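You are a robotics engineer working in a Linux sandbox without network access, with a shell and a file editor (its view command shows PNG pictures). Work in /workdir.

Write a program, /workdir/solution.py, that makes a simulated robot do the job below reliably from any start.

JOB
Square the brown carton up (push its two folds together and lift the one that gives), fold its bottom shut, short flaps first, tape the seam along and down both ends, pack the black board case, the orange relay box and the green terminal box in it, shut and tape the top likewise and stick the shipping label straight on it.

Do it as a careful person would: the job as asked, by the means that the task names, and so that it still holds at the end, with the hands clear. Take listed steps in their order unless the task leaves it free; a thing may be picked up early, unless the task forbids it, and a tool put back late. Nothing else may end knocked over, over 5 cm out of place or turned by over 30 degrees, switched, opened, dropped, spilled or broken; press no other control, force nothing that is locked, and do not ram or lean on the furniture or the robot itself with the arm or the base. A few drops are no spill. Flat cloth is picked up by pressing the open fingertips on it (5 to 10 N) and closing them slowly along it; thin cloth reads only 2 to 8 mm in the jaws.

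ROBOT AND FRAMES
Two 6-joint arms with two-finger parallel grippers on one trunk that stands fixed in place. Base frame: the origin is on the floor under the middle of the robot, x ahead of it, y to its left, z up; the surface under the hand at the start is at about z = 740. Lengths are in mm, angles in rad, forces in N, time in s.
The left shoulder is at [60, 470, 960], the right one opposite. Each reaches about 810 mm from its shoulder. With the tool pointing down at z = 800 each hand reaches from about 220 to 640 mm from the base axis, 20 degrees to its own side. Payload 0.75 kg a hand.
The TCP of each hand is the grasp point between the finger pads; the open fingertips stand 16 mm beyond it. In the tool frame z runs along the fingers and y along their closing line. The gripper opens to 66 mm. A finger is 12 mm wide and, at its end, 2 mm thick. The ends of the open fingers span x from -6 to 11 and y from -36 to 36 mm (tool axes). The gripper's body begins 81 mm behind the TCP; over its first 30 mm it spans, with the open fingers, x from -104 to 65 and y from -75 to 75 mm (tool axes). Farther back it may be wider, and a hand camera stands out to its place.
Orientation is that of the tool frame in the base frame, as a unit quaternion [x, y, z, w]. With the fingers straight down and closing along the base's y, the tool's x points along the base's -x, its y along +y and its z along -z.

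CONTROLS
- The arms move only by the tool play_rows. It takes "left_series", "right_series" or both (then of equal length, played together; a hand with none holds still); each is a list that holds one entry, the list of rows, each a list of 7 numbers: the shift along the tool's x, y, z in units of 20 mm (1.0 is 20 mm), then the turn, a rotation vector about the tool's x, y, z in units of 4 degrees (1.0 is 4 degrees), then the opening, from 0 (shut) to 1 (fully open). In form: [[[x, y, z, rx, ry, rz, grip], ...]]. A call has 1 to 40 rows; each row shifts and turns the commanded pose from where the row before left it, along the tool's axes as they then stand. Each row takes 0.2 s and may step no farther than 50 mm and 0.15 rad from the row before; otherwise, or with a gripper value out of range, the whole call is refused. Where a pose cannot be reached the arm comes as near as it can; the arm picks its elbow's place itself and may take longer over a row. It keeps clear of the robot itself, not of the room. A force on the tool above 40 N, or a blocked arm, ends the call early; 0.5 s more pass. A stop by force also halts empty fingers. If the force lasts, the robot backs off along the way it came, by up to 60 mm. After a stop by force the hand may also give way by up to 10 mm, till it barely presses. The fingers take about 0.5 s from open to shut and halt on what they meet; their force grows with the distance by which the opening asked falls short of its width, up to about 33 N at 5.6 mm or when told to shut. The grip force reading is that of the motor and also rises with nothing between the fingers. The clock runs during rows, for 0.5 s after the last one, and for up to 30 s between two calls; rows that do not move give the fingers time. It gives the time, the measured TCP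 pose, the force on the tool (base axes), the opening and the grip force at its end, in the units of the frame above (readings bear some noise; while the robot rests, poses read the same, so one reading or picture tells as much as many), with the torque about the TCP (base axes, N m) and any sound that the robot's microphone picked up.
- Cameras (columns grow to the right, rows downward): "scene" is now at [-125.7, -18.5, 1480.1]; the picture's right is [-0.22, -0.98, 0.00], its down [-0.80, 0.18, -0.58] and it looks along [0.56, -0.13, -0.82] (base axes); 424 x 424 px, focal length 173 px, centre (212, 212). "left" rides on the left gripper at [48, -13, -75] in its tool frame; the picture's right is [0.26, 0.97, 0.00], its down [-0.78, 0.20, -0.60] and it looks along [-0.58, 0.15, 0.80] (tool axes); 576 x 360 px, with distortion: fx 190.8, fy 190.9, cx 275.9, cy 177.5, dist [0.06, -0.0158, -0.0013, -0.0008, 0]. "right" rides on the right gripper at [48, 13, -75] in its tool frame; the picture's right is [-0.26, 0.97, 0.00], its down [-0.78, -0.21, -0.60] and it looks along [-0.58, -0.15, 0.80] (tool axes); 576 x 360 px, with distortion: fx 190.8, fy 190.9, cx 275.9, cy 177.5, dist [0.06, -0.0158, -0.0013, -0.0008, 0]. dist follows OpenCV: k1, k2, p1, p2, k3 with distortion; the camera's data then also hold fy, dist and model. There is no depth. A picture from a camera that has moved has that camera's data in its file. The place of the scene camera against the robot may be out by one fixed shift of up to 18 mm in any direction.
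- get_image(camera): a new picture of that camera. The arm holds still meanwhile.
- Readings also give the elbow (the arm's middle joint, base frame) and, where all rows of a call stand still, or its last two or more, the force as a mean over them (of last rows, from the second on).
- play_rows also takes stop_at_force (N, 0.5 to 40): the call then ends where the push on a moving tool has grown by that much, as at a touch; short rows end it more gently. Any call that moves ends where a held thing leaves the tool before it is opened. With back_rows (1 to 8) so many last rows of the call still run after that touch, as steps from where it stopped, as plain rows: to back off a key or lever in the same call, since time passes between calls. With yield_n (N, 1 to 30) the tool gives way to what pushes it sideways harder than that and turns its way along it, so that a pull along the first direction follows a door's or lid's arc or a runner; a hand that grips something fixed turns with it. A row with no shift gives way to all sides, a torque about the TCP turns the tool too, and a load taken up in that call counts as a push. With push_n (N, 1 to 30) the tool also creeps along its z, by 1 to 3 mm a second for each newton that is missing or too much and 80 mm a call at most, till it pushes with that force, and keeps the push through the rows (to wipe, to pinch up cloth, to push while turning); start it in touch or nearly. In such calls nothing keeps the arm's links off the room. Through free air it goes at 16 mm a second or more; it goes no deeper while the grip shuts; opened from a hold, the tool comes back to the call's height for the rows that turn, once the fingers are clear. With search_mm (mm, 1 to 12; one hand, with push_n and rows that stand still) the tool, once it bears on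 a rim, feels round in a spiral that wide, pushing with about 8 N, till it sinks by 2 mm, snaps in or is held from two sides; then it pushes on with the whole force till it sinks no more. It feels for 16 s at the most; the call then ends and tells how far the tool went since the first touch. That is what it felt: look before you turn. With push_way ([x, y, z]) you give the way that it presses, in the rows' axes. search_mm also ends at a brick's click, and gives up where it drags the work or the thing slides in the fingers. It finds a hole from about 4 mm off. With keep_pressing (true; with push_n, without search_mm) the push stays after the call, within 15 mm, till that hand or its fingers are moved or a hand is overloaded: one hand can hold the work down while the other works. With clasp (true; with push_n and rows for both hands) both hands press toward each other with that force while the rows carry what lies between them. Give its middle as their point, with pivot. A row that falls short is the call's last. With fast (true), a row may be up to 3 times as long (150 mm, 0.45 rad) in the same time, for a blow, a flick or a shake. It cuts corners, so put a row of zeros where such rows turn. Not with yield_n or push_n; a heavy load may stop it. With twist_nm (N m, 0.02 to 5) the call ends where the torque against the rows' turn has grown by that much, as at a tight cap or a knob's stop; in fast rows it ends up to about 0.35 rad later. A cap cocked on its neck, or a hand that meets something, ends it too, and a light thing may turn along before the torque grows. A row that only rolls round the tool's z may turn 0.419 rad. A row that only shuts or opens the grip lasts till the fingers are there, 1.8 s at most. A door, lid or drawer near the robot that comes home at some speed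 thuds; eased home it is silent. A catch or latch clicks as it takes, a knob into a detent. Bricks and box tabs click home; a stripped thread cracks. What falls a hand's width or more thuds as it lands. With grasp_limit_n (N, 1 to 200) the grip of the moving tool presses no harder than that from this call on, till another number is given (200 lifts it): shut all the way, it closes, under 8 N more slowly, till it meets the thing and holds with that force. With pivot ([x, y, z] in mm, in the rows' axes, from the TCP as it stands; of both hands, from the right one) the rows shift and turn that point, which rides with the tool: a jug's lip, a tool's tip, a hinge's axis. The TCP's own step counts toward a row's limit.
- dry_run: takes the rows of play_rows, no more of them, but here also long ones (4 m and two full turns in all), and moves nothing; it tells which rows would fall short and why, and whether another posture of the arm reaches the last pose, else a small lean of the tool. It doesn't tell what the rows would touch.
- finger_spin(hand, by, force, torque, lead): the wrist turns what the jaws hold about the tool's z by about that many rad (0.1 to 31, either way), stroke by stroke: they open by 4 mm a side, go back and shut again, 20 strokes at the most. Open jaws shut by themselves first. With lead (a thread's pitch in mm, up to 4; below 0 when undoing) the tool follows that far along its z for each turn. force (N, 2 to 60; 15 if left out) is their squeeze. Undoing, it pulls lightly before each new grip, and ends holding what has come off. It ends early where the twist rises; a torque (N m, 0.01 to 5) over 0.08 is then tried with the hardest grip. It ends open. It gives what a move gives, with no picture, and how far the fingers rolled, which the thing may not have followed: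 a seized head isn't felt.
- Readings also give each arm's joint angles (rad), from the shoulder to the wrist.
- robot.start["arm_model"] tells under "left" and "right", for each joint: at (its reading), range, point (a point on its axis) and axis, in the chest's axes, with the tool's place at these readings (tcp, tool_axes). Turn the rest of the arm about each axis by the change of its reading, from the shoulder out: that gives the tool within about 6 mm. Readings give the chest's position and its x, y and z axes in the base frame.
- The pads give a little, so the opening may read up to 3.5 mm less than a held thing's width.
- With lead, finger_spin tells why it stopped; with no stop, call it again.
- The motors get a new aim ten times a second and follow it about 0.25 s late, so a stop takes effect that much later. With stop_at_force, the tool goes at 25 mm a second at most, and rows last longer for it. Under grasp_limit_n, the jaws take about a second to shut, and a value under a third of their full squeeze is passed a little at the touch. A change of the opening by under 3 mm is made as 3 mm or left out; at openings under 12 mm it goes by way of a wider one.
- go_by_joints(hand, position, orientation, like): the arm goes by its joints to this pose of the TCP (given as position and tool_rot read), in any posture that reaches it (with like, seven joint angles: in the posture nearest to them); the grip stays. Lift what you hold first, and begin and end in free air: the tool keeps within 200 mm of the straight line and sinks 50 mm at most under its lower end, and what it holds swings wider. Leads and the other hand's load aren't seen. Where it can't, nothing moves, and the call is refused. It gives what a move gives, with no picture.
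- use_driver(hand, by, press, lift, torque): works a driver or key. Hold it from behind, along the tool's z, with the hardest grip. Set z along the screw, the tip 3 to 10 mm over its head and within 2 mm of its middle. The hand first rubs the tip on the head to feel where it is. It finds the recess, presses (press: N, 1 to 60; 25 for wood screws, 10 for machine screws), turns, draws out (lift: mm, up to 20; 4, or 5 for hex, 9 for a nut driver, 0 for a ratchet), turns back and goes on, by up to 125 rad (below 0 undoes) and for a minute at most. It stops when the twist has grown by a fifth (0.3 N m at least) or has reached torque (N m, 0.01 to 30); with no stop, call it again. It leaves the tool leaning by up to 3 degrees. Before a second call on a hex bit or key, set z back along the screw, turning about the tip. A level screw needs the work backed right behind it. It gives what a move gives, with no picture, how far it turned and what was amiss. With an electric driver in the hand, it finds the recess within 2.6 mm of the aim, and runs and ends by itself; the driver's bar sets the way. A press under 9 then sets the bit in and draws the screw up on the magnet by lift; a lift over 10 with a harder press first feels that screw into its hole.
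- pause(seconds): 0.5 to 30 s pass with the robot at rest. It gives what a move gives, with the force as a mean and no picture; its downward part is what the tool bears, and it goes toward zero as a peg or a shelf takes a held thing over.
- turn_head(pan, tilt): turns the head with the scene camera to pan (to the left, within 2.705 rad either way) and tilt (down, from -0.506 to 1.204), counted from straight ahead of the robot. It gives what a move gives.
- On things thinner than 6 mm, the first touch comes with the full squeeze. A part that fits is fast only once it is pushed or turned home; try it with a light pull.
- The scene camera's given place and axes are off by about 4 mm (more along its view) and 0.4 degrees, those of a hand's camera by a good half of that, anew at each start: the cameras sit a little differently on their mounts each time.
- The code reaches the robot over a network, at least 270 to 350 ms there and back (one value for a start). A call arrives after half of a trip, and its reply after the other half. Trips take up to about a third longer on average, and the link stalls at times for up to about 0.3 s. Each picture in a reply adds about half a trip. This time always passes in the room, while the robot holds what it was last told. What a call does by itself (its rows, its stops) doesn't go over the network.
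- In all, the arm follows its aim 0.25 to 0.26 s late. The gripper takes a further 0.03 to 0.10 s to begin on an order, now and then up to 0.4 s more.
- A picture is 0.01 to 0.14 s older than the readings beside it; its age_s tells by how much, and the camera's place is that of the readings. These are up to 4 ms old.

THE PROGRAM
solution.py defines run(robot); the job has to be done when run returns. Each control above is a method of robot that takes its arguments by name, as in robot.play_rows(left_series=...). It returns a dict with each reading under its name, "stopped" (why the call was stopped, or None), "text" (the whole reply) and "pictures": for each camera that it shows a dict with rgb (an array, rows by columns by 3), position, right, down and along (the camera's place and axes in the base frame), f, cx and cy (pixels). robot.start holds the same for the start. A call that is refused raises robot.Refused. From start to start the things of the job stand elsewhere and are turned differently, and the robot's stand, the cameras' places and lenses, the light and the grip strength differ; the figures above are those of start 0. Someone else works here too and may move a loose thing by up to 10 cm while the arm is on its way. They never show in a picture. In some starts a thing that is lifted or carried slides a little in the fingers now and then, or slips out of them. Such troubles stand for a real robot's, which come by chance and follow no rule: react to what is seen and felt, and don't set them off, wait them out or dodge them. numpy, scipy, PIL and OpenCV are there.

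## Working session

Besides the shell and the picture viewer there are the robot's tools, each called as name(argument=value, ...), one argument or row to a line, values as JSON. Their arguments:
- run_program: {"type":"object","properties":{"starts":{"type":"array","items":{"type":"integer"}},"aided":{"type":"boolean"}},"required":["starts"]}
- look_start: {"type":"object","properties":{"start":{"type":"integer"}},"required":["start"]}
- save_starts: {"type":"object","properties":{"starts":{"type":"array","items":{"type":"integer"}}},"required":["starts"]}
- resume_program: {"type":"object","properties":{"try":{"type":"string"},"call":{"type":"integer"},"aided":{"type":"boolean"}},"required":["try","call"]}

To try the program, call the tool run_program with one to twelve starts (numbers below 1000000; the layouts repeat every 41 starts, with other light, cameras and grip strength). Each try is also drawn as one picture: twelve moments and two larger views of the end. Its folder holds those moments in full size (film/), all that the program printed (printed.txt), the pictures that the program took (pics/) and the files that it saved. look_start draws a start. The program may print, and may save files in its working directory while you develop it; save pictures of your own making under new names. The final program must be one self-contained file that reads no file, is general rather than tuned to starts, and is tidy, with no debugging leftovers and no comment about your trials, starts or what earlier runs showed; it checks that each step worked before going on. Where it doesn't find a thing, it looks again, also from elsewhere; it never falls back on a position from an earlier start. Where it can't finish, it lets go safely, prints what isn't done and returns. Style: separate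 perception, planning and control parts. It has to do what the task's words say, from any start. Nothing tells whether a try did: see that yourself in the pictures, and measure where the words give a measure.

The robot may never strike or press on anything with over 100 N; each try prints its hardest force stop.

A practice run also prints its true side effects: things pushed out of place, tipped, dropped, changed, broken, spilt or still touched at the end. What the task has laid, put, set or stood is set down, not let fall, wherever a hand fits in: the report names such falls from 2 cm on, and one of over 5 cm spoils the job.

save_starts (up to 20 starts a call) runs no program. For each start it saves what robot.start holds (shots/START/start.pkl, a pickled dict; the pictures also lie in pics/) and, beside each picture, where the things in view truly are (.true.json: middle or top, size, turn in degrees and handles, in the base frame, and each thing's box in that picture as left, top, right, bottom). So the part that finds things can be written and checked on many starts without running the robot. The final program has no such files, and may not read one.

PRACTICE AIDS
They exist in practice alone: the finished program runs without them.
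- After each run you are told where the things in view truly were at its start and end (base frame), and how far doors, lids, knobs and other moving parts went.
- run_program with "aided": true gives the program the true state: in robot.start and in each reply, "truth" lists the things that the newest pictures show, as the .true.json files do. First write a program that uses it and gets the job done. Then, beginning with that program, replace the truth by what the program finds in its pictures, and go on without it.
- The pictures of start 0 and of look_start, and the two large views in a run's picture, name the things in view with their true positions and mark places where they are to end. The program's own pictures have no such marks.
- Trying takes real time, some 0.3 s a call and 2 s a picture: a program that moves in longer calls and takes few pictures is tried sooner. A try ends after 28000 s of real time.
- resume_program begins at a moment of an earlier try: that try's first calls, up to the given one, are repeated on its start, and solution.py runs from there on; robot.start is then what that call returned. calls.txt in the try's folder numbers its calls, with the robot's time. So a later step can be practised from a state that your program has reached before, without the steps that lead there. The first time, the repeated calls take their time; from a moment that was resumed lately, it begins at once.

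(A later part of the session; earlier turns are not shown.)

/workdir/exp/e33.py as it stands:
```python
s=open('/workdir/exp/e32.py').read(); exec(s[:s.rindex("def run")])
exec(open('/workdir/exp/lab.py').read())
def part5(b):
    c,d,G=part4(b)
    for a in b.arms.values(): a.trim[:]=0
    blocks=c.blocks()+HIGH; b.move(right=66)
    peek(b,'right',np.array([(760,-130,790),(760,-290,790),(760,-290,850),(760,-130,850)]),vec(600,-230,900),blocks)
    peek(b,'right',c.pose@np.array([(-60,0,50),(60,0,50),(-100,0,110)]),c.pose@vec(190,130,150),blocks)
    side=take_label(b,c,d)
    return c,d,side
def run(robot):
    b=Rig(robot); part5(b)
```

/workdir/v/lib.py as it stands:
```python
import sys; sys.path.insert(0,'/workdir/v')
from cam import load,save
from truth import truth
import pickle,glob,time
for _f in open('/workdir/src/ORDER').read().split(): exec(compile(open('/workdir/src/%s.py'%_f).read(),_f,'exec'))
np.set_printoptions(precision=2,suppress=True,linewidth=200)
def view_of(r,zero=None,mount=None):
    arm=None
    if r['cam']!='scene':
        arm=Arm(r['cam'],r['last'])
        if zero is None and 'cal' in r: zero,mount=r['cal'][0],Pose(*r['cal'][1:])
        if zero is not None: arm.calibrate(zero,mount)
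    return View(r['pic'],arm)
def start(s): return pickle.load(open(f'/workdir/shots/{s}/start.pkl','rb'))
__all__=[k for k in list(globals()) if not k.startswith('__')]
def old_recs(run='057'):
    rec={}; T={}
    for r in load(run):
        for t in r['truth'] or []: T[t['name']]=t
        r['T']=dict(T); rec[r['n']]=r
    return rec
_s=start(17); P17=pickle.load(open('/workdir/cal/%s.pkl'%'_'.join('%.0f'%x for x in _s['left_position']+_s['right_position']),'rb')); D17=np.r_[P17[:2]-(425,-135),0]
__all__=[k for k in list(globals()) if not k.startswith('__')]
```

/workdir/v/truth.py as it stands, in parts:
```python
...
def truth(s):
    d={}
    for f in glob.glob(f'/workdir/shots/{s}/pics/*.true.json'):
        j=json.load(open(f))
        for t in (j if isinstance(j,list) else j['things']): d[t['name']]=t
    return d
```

```bash
cd /workdir && cat v/audit.py v/a6.py v/lay2.py; cat runs/057*/log.txt | tail -150 | cut -c1-200
```

```text
"""kinematic audit: ideal robot, reports tight postures"""
import sys,os; sys.path.insert(0,'/workdir/v')
from lib import *
import lib, traceback
g=vars(lib); os.chdir('/tmp'); exec(open('/workdir/src/dev.py').read(),g)
def use(*fs):
    for f in fs: exec(compile(open('/workdir/exp/%s.py'%f).read(),f,'exec'),g)
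class Ideal(g['Rig']):
    def __init__(s):
        class R: start=start(17); n=0; call=0
        super().__init__(R); s.rows=[]; s.line=0
    def play(s,paths,rest=0,**k):
        fr=[f for f in traceback.extract_stack() if f.filename not in('control','plan','<string>') and 'audit' not in f.filename][-1]; s.robot.n+=1
        for step in zip(*paths.values()):
            for h,(q,o,p) in zip(paths,step): a=s.arms[h]; a.goal=q; a.q_read=q-a.zero; a.opening=a.gap=o; a.push=p
            s.rows.append(((fr.filename[-8:],fr.lineno),set(paths),{h:(a.goal,a.opening) for h,a in s.arms.items()},sys._getframe(1).f_code.co_name))
        return True
    def look(s,c): return None
    def call(s,*a,**k): return {}
    def report(s,verbose=False):
        out={}
        for where,hs,st,kind in s.rows:
            for h in hs:
                q,o=st[h]; w=arm_chain(h,q)[1]-SHOULDER[h]; oh='left' if h=='right' else 'right'
                v=vec(np.degrees(min((q-JOINT_LOW).min(),(JOINT_HIGH-q).min())),np.degrees(q[2]),np.degrees(abs(q[4])) if kind=='move' else 99,np.hypot(*w[:2]),clearance(h,q,hand_points(o),arm_blocks(oh,st[oh][0])),clearance(h,q,hand_points(o,False),[BENCH_BLOCK,PLATE_BLOCK]))
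                out[where,h]=np.minimum(out.get((where,h),v),v)
        lim=vec(9,60,14,190,15,12); names='lim q3 q5 axis other bench'.split(); res=[]
        for (where,h),v in out.items():
            bad=' '.join('%s=%.0f'%(n,x) for n,x,l in zip(names,v,lim) if x<l or verbose)
            if bad: res.append('%s:%d%s %s'%(*where,h[0].upper(),bad))
        return res
g['DRY']=True
def put(b,h,q,o=0): a=b.arms[h]; a.goal=q; a.q_read=q; a.opening=o
from audit import *
use('sq','gun','pack')
for yaw in (-90,-100,-110):
  for y in (-220,-250):
    c=Carton(Pose((385,y,789.6),rot(Z,yaw)),90,(-32,0,0,0),(90,)*4); out=[]
    for tilt in (22,15):
      for (n,size),x,lean in zip(g['BOXES'].items(),(-66,66,0),(-22,22,0)):
        off=size[0]/2-16; gg=g['grasp'](1,tilt,1,off); floor=c.pose@Pose((0,0,-43.2))
        def at(x,lean,up):
            Q=Pose((0,-47+off,0),rot(Z,90)); T=(Q@gg)@vec(2,0,16); Q=Q.turned(rot(Y,-lean),T); low=min((Q@(vec(*size)*vec(a,k,0)/2))[2] for a in (1,-1) for k in (1,-1))
            return floor@Q.shifted(vec(x,0,up-low))@gg
        way=[at(0,0,190),at(0,0,45),at(x*.5,lean*.8,25),at(x,lean,10),at(x,lean,2)]
        room,path=follow('right',way,posture('right',way[0])); out.append('%.2f'%room+str(np.degrees(path[-1][3:]).round()))
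    print(yaw,y,*out)
from lib import *
ims=[]; k=.24
for s in range(40):
    v=View(start(s)['pictures']['scene']); T=truth(s)
    x,y=np.meshgrid(np.arange(880,180,-1/k),np.arange(450,-800,-1/k),indexing='ij'); uv=v.project(np.stack([x,y,0*x+740],-1)).astype(np.float32)
    im=cv2.remap(np.asarray(start(s)['pictures']['scene']['rgb']),uv[...,0],uv[...,1],cv2.INTER_LINEAR)
    px=lambda p:(int((450-p[1])*k),int((880-p[0])*k))
    P=Pose((385,-155,0),rot(Z,-65)); cv2.polylines(im,[np.array([px(P@vec(a*113,b*78,0)) for a,b in((1,1),(1,-1),(-1,-1),(-1,1))])],True,(255,0,0))
    cv2.putText(im,str(s),(2,12),0,.45,(255,255,0),1); ims.append(im)
save(np.vstack([np.hstack(ims[i:i+5]) for i in range(0,40,5)]),'/workdir/v/a.png')
#371 L(353 -106 856) e(-12 -6 -1)1 F(-8 14 28) R(544 -407 901) e(-1 7 -1)3 F(-2 -5 2) g22.8  heard: rip, snap, rip 
   grip [-61.2 -16.2 -10.5] [8.1 6.7] roller [128.1   8.3 -55.6]
#372 L(353 -106 856) e(-12 -7 -0)1 F(-9 13 28) R(544 -408 886) e(-1 7 -0)3 F(-3 -4 2) g22.8  heard: rip 
   grip [-61.8 -16.2 -10.9] [7.9 6.6] roller [128.1   8.2 -70.6]
#373 L(353 -106 856) e(-12 -6 -1)1 F(-4 4 27) R(491 -312 1050) e(11 -19 -5)6 F(10 1 -9) g21.8  
#374 L(353 -106 856) e(-12 -6 -1)1 F(-4 4 27) R(480 -293 1055) e(-0 0 -0)2 F(9 2 -8) g21.8  
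   grip [-62.5 -16.2 -10.4] [10.7  1.5] roller [100.9  19.2  20.9]
   grip [-62.5 -16.2 -10.4] [10.7  1.5] roller [100.9  19.2  20.9]
#375 L(353 -106 856) e(-12 -6 -1)1 F(-3 4 27) R(481 -295 1044) e(1 -0 -2)4 F(0 0 8) g21.8  heard: snap, rip 
   grip [-62.1 -16.6 -10.6] [10.7  0.2] roller [95.5  0.6 13.2]
#376 L(353 -106 855) e(-11 -6 -2)1 F(-3 5 27) R(480 -293 1033) e(-3 7 -5)3 F(-0 1 4) g21.8  heard: rip 
   grip [-62.6 -15.7 -10.2] [11.3  0.2] roller [68.  -0.5 13.3]
#377 L(353 -106 855) e(-11 -6 -2)1 F(-4 4 27) R(438 -215 1034) e(-1 2 -4)2 F(-3 -7 4) g21.8  heard: rip, rip, rip 
   grip [-61.6 -16.4  -8.9] [ 8.8 -0.6] roller [-19.8  -6.4  15. ]
#378 pic left 
#379 pic scene 
#380 L(358 -91 866) e(-2 -0 -1)0 F(5 -9 -6)  |carton (462 -118 790) y-62 t90 
#381 L(338 -51 907) e(-1 2 -2)1 F(3 -4 -4)  
carton [ 393.1 -151.4  790. ] [ -0.    0.  -61.9] 90.2 [90.3 90.  90.3 90. ] [90.  89.7 89.9 89.7]
#382 L(339 -50 907) e(-1 3 -3)1 F(5 -10 -4)  
#383 L(405 -29 884) e(-0 0 -0)0 F(-8 8 2)  
#384 L(406 -29 855) e(0 0 1)0 F(0 1 5)  
#385 L(406 -30 853) e(1 -1 -1)1 F(1 1 20)  
#386 L(406 -30 854) e(1 -1 -1)1 F(-1 1 19) R(394 -130 1035) e(-0 0 -3)1 F(-1 -9 3) g21.8  heard: rip, rip 
   grip [-61.3 -16.   -8. ] [8.8 0.5] roller [-106.6   -4.9   12.7]
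#387 L(407 -31 854) e(1 -1 -1)1 F(0 0 20) R(290 61 1024) e(29 -57 70)25 F(-1 -11 -3) g21.8  
#388 L(407 -31 854) e(1 -1 -1)1 F(1 -1 21) R(260 119 958) e(-1 1 4)4 F(0 -14 -1) g21.8  
   grip [-59.8 -18.3  -4.9] [9.3 0.1] roller [-150.     1.2  -15.2]
#389 R(260 118 953) e(-1 0 -2)0 F(-0 -5 -0) g21.8  
#390 R(261 118 953) e(0 -0 -2)0 F(-1 -5 -2) g21.8  
#391 R(262 118 957) e(1 -0 2)1 F(-1 -12 -1) g21.8  
   grip [-61.  -18.5  -4.3] [ 9.  -0.2] roller [-138.9    1.5   -7.4]
#392 pic left 
#393 L(409 -29 854) e(4 1 -1)2 F(5 -5 21) R(266 102 952) e(4 -2 3)2 F(-2 8 -8) g22.4  heard: rip 
   grip [-61.  -18.5  -5.1] [ 8.6 -3.5] roller [-126.5    0.9  -15.8]
#394 L(409 -29 854) e(4 1 -1)2 F(4 -4 22) R(270 100 926) e(9 -4 -1)2 F(-4 -7 1) g22.8  heard: rip, snap, rip 
   grip [-61.2 -18.1  -4.9] [ 9.1 -5. ] roller [-125.7    2.7  -46.1]
#395 L(409 -29 855) e(3 0 0)2 F(4 -3 21) R(270 101 911) e(9 -4 -1)2 F(-3 -8 2) g22.8  heard: rip 
   grip [-62.3 -18.6  -4.3] [ 8.5 -5.4] roller [-125.9    3.6  -62.6]
#396 pic left 
#397 L(408 -28 854) e(3 1 -0)1 F(-6 4 21) R(272 88 947) e(2 -1 -0)1 F(1 15 -12) g22.8  
   grip [-62.2 -18.   -4.9] [ 9.2 -5.1] roller [-145.2    1.8  -56.1]
#398 L(407 -29 853) e(2 0 -1)1 F(-4 4 19) R(295 41 1002) e(-0 1 -2)2 F(2 9 -11) g22.4  heard: snap 
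   grip [-62.2 -17.3  -5.8] [12.7 -3.4] roller [-246.8   12.   -38.8]
#399 pic left 
#400 R(357 -72 1111) e(0 1 -2)2 F(3 12 -5) g22.4  
#401 L(408 -17 862) e(-0 0 -1)1 F(9 -10 -7)  
#402 L(421 32 894) e(-0 -0 -0)1 F(11 -8 -6)  
#403 pic scene 
carton [ 393.1 -151.4  790. ] [ -0.    0.  -61.9] 90.2 [89.9 89.9 90.2 89.9] [90.  89.7 89.9 89.7]
#404 R(393 -594 866) e(-6 -1 -3)1 F(1 0 -2) g21.8  
#405 R(396 -593 813) e(-3 -0 4)3 F(-6 5 5) g21.8  
#406 R(400 -593 809) e(1 0 -0)2 F(-7 4 4) g21.8  
#407 R(400 -592 808) e(1 1 -1)1 F(-7 6 4) g22.1  
#408 R(399 -593 809) e(1 1 0)1 F(7 -5 -7) g22.1  
   grip [-63.6 -17.8 -10.4] [25.2  7.3]
#409 R(397 -594 789) e(-2 -0 -0)1 F(-6 6 8) g22.8  
#410 R(395 -557 761) e(-0 -1 -4)2 F(8 -2 -7) g19.0  |gun (459 -538 774) y4 t3 
   grip [-63.7 -17.7 -15.6] [2.7 0.2]
#411 R(395 -557 762) e(-0 -1 -2)3 F(8 -2 -5) g44.2  |gun (459 -542 769) y6 t0 
#412 R(395 -565 832) e(-1 -2 -2)3 F(0 -0 -6) g44.2  
#413 L(419 35 897) e(-1 2 2)1 F(5 -3 -3)  
#414 L(296 -7 899) e(2 1 -1)1 F(7 -8 -8)  
#415 pic left 
#416 R(574 -559 923) e(-1 -3 -2)3 F(3 -1 -4) g44.2  
#417 R(625 -586 1007) e(1 -2 -1)3 F(-0 0 -4) g44.2  
#418 R(452 -327 897) e(1 -3 -4)4 F(-11 -5 -0) g44.2  
#419 pic right 
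#420 R(451 -324 896) e(-0 0 -4)1 F(4 1 -1)  
#421 R(549 -257 971) e(1 -1 1)0 F(6 7 -5)  
#422 pic right 
#423 R(458 -271 884) e(-24 -30 -25)44 F(-10 -4 0)  
#424 R(481 -240 909) e(-1 0 0)0 F(-10 -2 0)  
#425 pic right 
1 0.22450001303230874 [  64.   42.  107.   75.  -64. -121.] [ 62.  43.  90.   0. -19. -90.]
-1 0.2245151473111631 [ 64.  42. 108.  75. -64.  60.] [ 62.  43.  90.  -1. -19.  91.]
#426 L(292 -6 902) e(-1 2 1)1 F(-2 3 -2) g24.1  
#427 L(362 26 851) e(1 0 -0)0 F(-5 6 2) g24.1  
#428 L(414 76 836) e(0 0 0)0 F(-4 7 4) g24.1  
#429 L(427 114 832) e(0 -1 0)0 F(0 -1 4) g24.1  
#430 pic left 
#431 L(455 114 824) e(-1 -1 -0)0 F(-4 7 5) g24.1  
#432 pic left 
#433 L(474 115 818) e(-1 0 -1)0 F(-5 7 6) g24.1  
#434 L(475 114 821) e(-0 -0 2)1 F(-9 8 9)  
#435 pic left 
{'name': 'shipping label', 'centre': [535.0, 110.0, 819.0], 'size': [76.0, 114.0, 0.0], 'yaw': -90.0, 'tilt': 0, 'foot_top_z': [815.0, 823.0]}
#436 L(436 114 830) e(1 -1 1)0 F(6 -8 -9)  
#437 pic left 
{'name': 'shipping label', 'centre': [497.0, 111.0, 823.0], 'size': [76.0, 114.0, 0.0], 'yaw': -90.0, 'tilt': 8, 'foot_top_z': [815.0, 831.0]}
#438 L(375 115 870) e(0 0 0)0 F(4 -7 -7)  
#439 pic left 
#440 pic scene 
{'name': 'shipping label', 'centre': [430.0, 112.0, 846.0], 'size': [76.0, 114.0, 0.0], 'yaw': -90.0, 'tilt': 30, 'foot_top_z': [820.0, 871.0]}
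#441 L(366 -100 902) e(-1 -1 -1)0 F(-6 10 3)  
#442 L(369 -99 907) e(1 0 3)0 F(3 -2 -8)  
#443 L(369 -99 904) e(1 0 1)0 F(-4 8 2)  
#444 L(367 -99 903) e(-1 -0 -0)0 F(-0 -3 4)  
#445 pic left 
#446 pic right 
#447 pic scene 
{'name': 'shipping label', 'centre': [392.0, -147.0, 877.0], 'size': [76.0, 114.0, 0.0], 'yaw': -152.0, 'tilt': 30, 'foot_top_z': [852.0, 903.0]}
0.6130125892235259 [  17.    31.4   81.8   35.2   77.3 -112.3] [  35.    34.9   86.2   40.5   61.2 -104. ]
#448 R(482 -240 908) e(1 0 -1)0 F(-0 0 0) g50.0  
#449 R(468 -227 906) e(1 0 2)0 F(1 0 -4) g50.0  
#450 R(467 -228 902) e(-1 0 -2)0 F(0 1 5) g50.0  
#451 R(467 -228 904) e(-1 0 0)0 F(-10 -2 -0) g50.0  
#452 L(399 -98 907) e(-2 -0 -2)0 F(-6 10 3)  
#453 L(401 -98 911) e(0 -1 1)1 F(1 -3 -6)  
#454 pic right 
   label [ 7.9  2.5 47.8] -0.10626982080185599 30 [862.0, 912.0]
#455 L(402 -96 894) e(2 -0 2)1 F(-1 1 3)  
#456 pic right 
   label [ 7.5  3.9 30.8] -0.10626982080185599 30 [844.0, 895.0]
#457 L(397 -90 874) e(0 1 -0)0 F(1 -2 2)  
#458 pic right 
   label [ 3.9  1.3 17.8] -0.10626982080185599 19 [840.0, 875.0]
#459 L(395 -87 862) e(0 -0 2)1 F(0 -2 2)  
#460 pic right 
   label [ 0.8  1.8 11.8] -0.10626982080185599 10 [840.0, 862.0]
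#461 L(395 -86 854) e(1 -1 5)1 F(-7 11 7)  
#462 pic right 
   label [-0.1  2.3  7.8] -0.10626982080185599 1 [840.0, 855.0]
#463 R(442 -180 856) e(0 -1 3)1 F(-5 -5 16) g50.7  
   label [0.4 3.2 7.8] -0.10626982080185599 0 [840.0, 855.0]
#464 R(422 -143 858) e(-1 0 4)1 F(1 0 3) g50.0  
#465 pic right 
   label [0.4 3.2 7.8] -0.10626982080185599 0 [840.0, 855.0]
#466 L(396 -86 859) e(2 -1 5)1 F(5 -9 -8) g12.2  
#467 pic right 
   label [0.4 3.2 7.8] -0.10626982080185599 0 [840.0, 854.0]
#468 L(379 -55 858) e(1 -0 1)1 F(7 -11 -7) g12.2  
#469 pic right 
#470 pic left 
   label [-1.   2.8  0.8] -0.10626982080185599 0 [840.0, 841.0]
#471 L(357 -15 907) e(1 -1 1)0 F(6 -9 -7) g12.2  
   label [-1.   2.8  0.8] -0.10626982080185599 0 [840.0, 841.0]
#472 R(411 -106 857) e(12 -8 4)2 F(-3 -8 12) g50.0  
#473 pic right 
   label [-38.4   9.2   0.8] 0.893730179198144 0 [840.0, 841.0]
#474 R(411 -107 857) e(13 -10 3)2 F(-6 -12 15)  
   label [-82.7   9.    0.8] 1.893730179198144 0 [840.0, 841.0]
#475 R(410 -105 856) e(12 -8 3)2 F(-2 -7 11) g36.0  
   label [-129.2   11.1    0.8] 4.893730179198144 0 [840.0, 841.0]
#476 R(402 -104 848) e(4 -7 -5)1 F(-5 -8 4) g9.9  
   label [-160.9   11.1    0.8] 7.893730179198144 0 [840.0, 841.0]
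#477 R(460 -214 924) e(-1 1 1)0 F(2 1 -6)  
#478 pic right 
#479 pic scene 
   label [-161.4   10.2    0.8] 7.893730179198144 0 [840.0, 841.0]
```

View /workdir/start0/pics/000_scene.png

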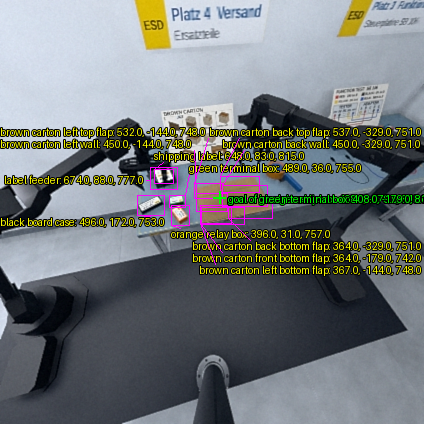

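```bash
cd /workdir && cat v/cam.py v/truth.py; python3 - <<'E'
import sys; sys.path.insert(0,'/workdir/v')
from lib import *
for n,t in truth(17).items(): print(t)
R=old_recs('057'); print(len(R)); print([(n,r['cam'][0]) for n,r in R.items()])
E
python3 v/show.py 057 4 0.65 scene
```

```text
import sys; sys.path.insert(0,'/workdir/src')
from geo import *
import pickle
np.set_printoptions(precision=1,suppress=True,linewidth=200)
def campose(p): return Pose(p['position'],np.column_stack([p['right'],p['down'],p['along']]))
def K(p): return np.array([[p['f'],0,p['cx']],[0,p.get('fy',p['f']),p['cy']],[0,0,1.]])
def proj(p,P,C=None):
    C=C or campose(p); c=C.inv()@np.asarray(P,float).reshape(-1,3)
    return cv2.projectPoints(c,np.zeros(3),np.zeros(3),K(p),np.array(p.get('dist',np.zeros(5)),float))[0].reshape(-1,2)
def ortho(p,F,xr,yr,s,C=None):
    """resample picture on the plane z=0 of frame F; x to the right, y up"""
    xs=np.arange(xr[0],xr[1],1/s); ys=np.arange(yr[1],yr[0],-1/s); gx,gy=np.meshgrid(xs,ys)
    uv=proj(p,F@np.stack([gx,gy,0*gx],-1).reshape(-1,3),C).reshape(*gx.shape,2).astype(np.float32)
    return cv2.remap(p['rgb'],uv[...,0],uv[...,1],cv2.INTER_CUBIC)
def grid(im,xr,yr,s,st=20):
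    im=im.copy(); o=im.copy()
    for x in range(-1000,1000,st):
        if xr[0]<=x<xr[1]: cv2.line(o,(int((x-xr[0])*s),0),(int((x-xr[0])*s),im.shape[0]),(255,0,0),1); cv2.putText(im,str(x),(int((x-xr[0])*s)+2,12),0,.4,(255,0,255),1)
        if yr[0]<x<=yr[1]: cv2.line(o,(0,int((yr[1]-x)*s)),(im.shape[1],int((yr[1]-x)*s)),(255,0,0),1); cv2.putText(im,str(x),(2,int((yr[1]-x)*s)-2),0,.4,(255,0,255),1)
    return cv2.addWeighted(im,.7,o,.3,0)
def save(im,n='v/a.png'): cv2.imwrite(n,im[:,:,::-1])
import glob
def load(run):
    d=sorted(glob.glob('/workdir/runs/*'),key=lambda s:int(s.split('/')[-1].split('_')[0]))[-1] if run=='last' else sorted(glob.glob(f'/workdir/runs/{run}*'))[-1]
    out=[]
    try: return pickle.load(open(d+'/rec.pkl','rb'))
    except FileNotFoundError: f=open(d+'/recs.pkl','rb')
    try:
        while 1: out.append(pickle.load(f))
    except EOFError: return out
import json,glob
def truth(s):
    d={}
    for f in glob.glob(f'/workdir/shots/{s}/pics/*.true.json'):
        j=json.load(open(f))
        for t in (j if isinstance(j,list) else j['things']): d[t['name']]=t
    return d
{'name': 'brown carton', 'centre': [425.0, -135.0, 742.0], 'size': [220.0, 96.0, 4.0], 'yaw': -90.0, 'tilt': 0, 'foot_top_z': [740.0, 743.0], 'box': [12, 44, 166, 123]}
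{'name': 'black board case', 'centre': [479.0, 236.0, 753.0], 'size': [120.0, 54.0, 26.0], 'yaw': 173.0, 'tilt': 0, 'foot_top_z': [740.0, 766.0], 'box': [287, 138, 342, 201]}
{'name': 'brown carton inside', 'top': [383.0, -135.0, 818.0], 'size': [208.0, 138.0], 'yaw': -90.0}
{'name': 'orange relay box', 'centre': [367.0, 69.0, 757.0], 'size': [82.0, 50.0, 34.0], 'yaw': 174.0, 'tilt': 0, 'foot_top_z': [740.0, 774.0], 'box': [202, 49, 253, 128]}
{'name': 'green terminal box', 'centre': [341.0, 196.0, 755.0], 'size': [72.0, 46.0, 30.0], 'yaw': 75.0, 'tilt': 0, 'foot_top_z': [740.0, 770.0], 'box': [288, 61, 352, 122]}
{'name': 'shipping label', 'centre': [535.0, 110.0, 815.0], 'size': [76.0, 114.0, 0.0], 'yaw': -90.0, 'tilt': 0, 'foot_top_z': [814.0, 816.0], 'box': [215, 178, 268, 231]}
{'name': 'brown carton back bottom flap', 'centre': [339.0, -285.0, 751.0], 'handles': [[309.0, -321.0, 751.0]], 'moves': 'turns', 'axis': [0.0, -1.0, 0.0], 'pivot': [377.0, -285.0, 751.0], 'now': 0.0, 'shut_open': [90.0, 0.0], 'box': [-33, -16, 14, 47]}
{'name': 'brown carton front bottom flap', 'centre': [339.0, -135.0, 742.0], 'handles': [[309.0, -99.0, 742.0]], 'moves': 'turns', 'axis': [0.0, 1.0, 0.0], 'pivot': [377.0, -135.0, 742.0], 'now': 0.0, 'shut_open': [90.0, 0.0], 'box': [-15, -16, 156, 78]}
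{'name': 'brown carton back wall', 'centre': [425.0, -285.0, 751.0], 'moves': 'turns', 'axis': [-1.0, 0.0, 0.0], 'pivot': [425.0, -395.0, 749.0], 'now': 178.0, 'shut_open': [90.0, 0.0], 'box': [-35, 37, 52, 125]}
{'name': 'brown carton left bottom flap', 'centre': [343.0, -100.0, 748.0], 'handles': [[313.0, -124.0, 749.0]], 'moves': 'turns', 'axis': [0.0, -1.0, 0.03], 'pivot': [381.0, -100.0, 748.0], 'now': 0.0, 'shut_open': [90.0, 0.0], 'box': [-12, -16, 155, 82]}
{'name': 'brown carton left wall', 'centre': [425.0, -100.0, 748.0], 'moves': 'turns', 'axis': [-1.0, 0.0, 0.0], 'pivot': [425.0, -175.0, 749.0], 'now': 2.0, 'shut_open': [90.0, 0.0], 'box': [16, 50, 164, 129]}
{'name': 'brown carton back top flap', 'centre': [511.0, -285.0, 751.0], 'handles': [[541.0, -285.0, 751.0]], 'moves': 'turns', 'axis': [0.0, 1.0, 0.0], 'pivot': [473.0, -285.0, 751.0], 'now': 0.0, 'shut_open': [90.0, 0.0], 'box': [-35, 110, 52, 132]}
{'name': 'brown carton front top flap', 'centre': [511.0, -135.0, 742.0], 'handles': [[541.0, -135.0, 742.0]], 'moves': 'turns', 'axis': [0.0, -1.0, 0.0], 'pivot': [473.0, -135.0, 742.0], 'now': 0.0, 'shut_open': [90.0, 0.0]}
{'name': 'brown carton left top flap', 'centre': [507.0, -100.0, 748.0], 'handles': [[537.0, -100.0, 748.0]], 'moves': 'turns', 'axis': [0.0, 1.0, -0.03], 'pivot': [469.0, -100.0, 748.0], 'now': 0.0, 'shut_open': [90.0, 0.0], 'box': [51, 122, 82, 130]}
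{'name': 'label feeder', 'centre': [561.0, 110.0, 777.0], 'size': [120.0, 118.0, 75.0], 'yaw': -90.0, 'tilt': 0, 'foot_top_z': [740.0, 815.0], 'box': [202, 168, 276, 240]}
{'name': 'blue tape gun', 'centre': [449.0, -533.0, 769.0], 'size': [307.0, 125.0, 58.0], 'yaw': 5.0, 'tilt': 0, 'foot_top_z': [740.0, 798.0], 'handles': [[357.0, -558.0, 769.0]]}
86
[(17, 's'), (20, 's'), (23, 'r'), (30, 's'), (32, 's'), (44, 'l'), (53, 's'), (61, 's'), (73, 's'), (74, 'r'), (78, 'r'), (87, 'r'), (93, 's'), (102, 'l'), (103, 's'), (117, 'l'), (121, 'l'), (124, 'l'), (128, 's'), (141, 'l'), (143, 'r'), (151, 'l'), (152, 'r'), (157, 's'), (165, 's'), (173, 's'), (182, 's'), (189, 's'), (193, 'l'), (205, 's'), (210, 'r'), (218, 'r'), (220, 'r'), (226, 'r'), (229, 'l'), (241, 's'), (247, 'r'), (257, 'r'), (259, 'r'), (265, 'r'), (269, 'l'), (284, 's'), (288, 'r'), (296, 'r'), (298, 'r'), (304, 'r'), (312, 's'), (319, 'l'), (329, 's'), (339, 's'), (350, 's'), (351, 'r'), (359, 'r'), (365, 'r'), (369, 's'), (378, 'l'), (379, 's'), (392, 'l'), (396, 'l'), (399, 'l'), (403, 's'), (415, 'l'), (419, 'r'), (422, 'r'), (425, 'r'), (430, 'l'), (432, 'l'), (435, 'l'), (437, 'l'), (439, 'l'), (440, 's'), (445, 'l'), (446, 'r'), (447, 's'), (454, 'r'), (456, 'r'), (458, 'r'), (460, 'r'), (462, 'r'), (465, 'r'), (467, 'r'), (469, 'r'), (470, 'l'), (473, 'r'), (478, 'r'), (479, 's')]
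057 86
```

View /workdir/v/a.png

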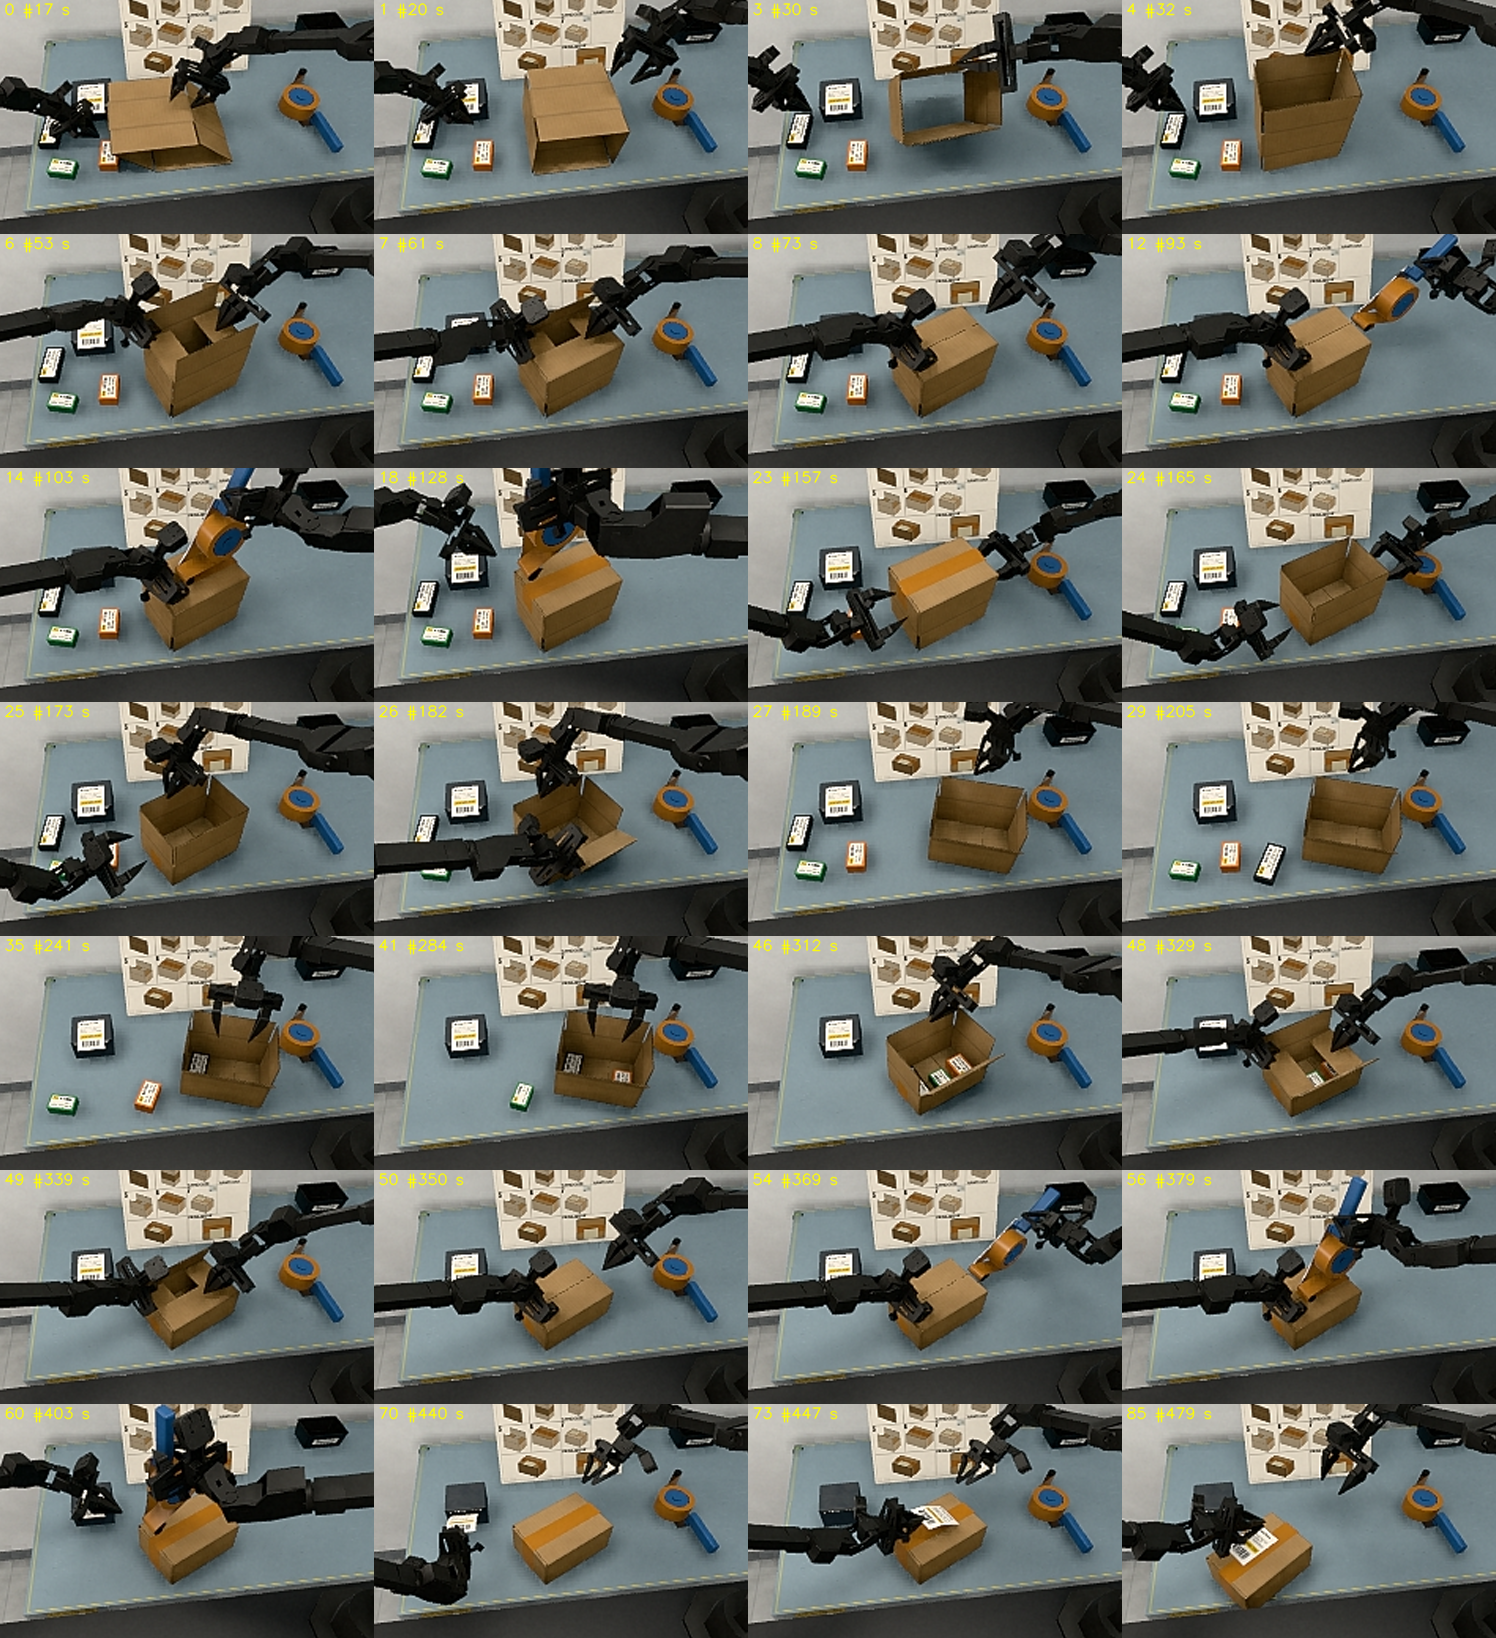

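```bash
cd /workdir && for d in runs/016* runs/017* runs/03[0-9]* runs/05*; do echo $d $(stat -c '%y' $d/solution.py | cut -c12-19) $(stat -c '%y' $d/log.txt | cut -c12-19) $(stat -c '%y' $d/film.png | cut -c12-19) $(grep -o "Replay(robot,.*" $d/solution.py | tail -1) $(tail -1 $d/calls.txt | cut -c1-50); done; head -30 runs/057*/calls.txt | cut -c1-150; cat runs/057*/printed.txt | tail -20
```

```text
runs/016_start17 19:34:57 19:36:59 00:00:00 92 189.7 s get_image
runs/016_start34 19:34:58 19:37:04 00:00:00 92 199.4 s get_image
runs/017_start17 19:47:37 19:49:51 00:00:00 92 195.1 s play_rows
runs/017_start34 19:47:36 19:49:51 00:00:00 89 186.9 s play_rows
runs/030_start17 20:43:39 20:44:45 00:00:00 Replay(robot,'022_start17',33)) 57 135.1 s play_rows
runs/031_start17 20:47:43 20:50:22 00:00:00 Replay(robot,'020_start17',20)) 79 178.6 s get_image
runs/032_start17 21:06:27 21:10:35 00:00:00 Replay(robot,'031_start17',79)) 117 267.0 s get_image
runs/033_start17 21:11:55 21:14:14 00:00:00 Replay(robot,'032_start17',98)) 116 267.2 s get_image
runs/034_start17 21:16:49 21:19:09 00:00:00 Replay(robot,'033_start17',116)) 145 331.4 s get_image
runs/035_start17 21:20:59 21:23:37 00:00:00 Replay(robot,'034_start17',145)) 164 398.1 s get_image
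runs/036_start17 21:25:27 21:28:06 00:00:00 Replay(robot,'033_start17',102)) 147 343.4 s get_image
runs/037_start17 21:35:21 21:35:27 00:00:00 Replay(robot,'020_start17',20)) 22 60.7 s play_rows
runs/038_start17 21:36:39 00:00:00 Replay(robot,'022_start17',33)) 33 81.7 s play_rows
runs/039_start17 21:37:36 21:41:07 00:00:00 Replay(robot,'031_start17',33)) 111 265.5 s get_image
runs/050_start17 22:30:41 22:31:39 00:00:00 Replay(robot,'045_start17',152)) 167 424.4 s play_rows
runs/051_start17 22:33:18 22:34:43 00:00:00 Replay(robot,'050_start17',166)) 183 458.4 s get_image
runs/052_start17 22:35:50 22:36:38 00:00:00 Replay(robot,'050_start17',166)) 184 461.4 s get_image
runs/053_start17 22:42:08 22:45:03 00:00:00 Replay(robot,'050_start17',165)) 217 547.5 s play_rows
runs/054_start17 22:46:37 22:52:11 00:00:00 Replay(robot,'053_start17',185)) 304 737.1 s get_image
runs/055_start17 22:54:10 23:06:27 00:00:00 Replay(robot,'054_start17',304)) 419 1024.7 s get_image
runs/056_start17 23:09:12 23:16:27 00:00:00 Replay(robot,'055_start17',419)) 447 1093.1 s get_image
runs/057_start17 23:18:58 23:22:03 00:00:00 Replay(robot,'056_start17',447)) 479 1177.4 s get_image
1 4.5 s play_rows
2 10.2 s play_rows
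3 14.3 s play_rows
4 16.8 s play_rows
5 18.7 s play_rows
6 20.2 s play_rows
7 21.6 s play_rows
8 23.0 s play_rows
9 24.9 s play_rows
10 27.3 s play_rows
11 29.0 s play_rows
12 30.6 s play_rows
13 32.5 s play_rows
14 35.7 s play_rows
15 40.6 s play_rows
16 44.2 s play_rows
17 44.5 s get_image
18 49.8 s play_rows
19 52.1 s play_rows
20 52.5 s get_image
21 55.1 s play_rows
22 60.7 s play_rows
23 61.1 s get_image
24 63.5 s play_rows
25 65.0 s play_rows
26 66.4 s play_rows
27 68.3 s play_rows
28 70.3 s play_rows
29 74.6 s play_rows
30 75.0 s get_imagestat: cannot statx 'runs/038_start17/log.txt': No such file or directory
```

```bash
cd /workdir && python3 v/show.py 057 4 0.8 2 5 9 10 11 13 15 16 17 19 20 21 22 28 30 31 32 33 34 36 37 38 39 40
```

```text
057 86
```

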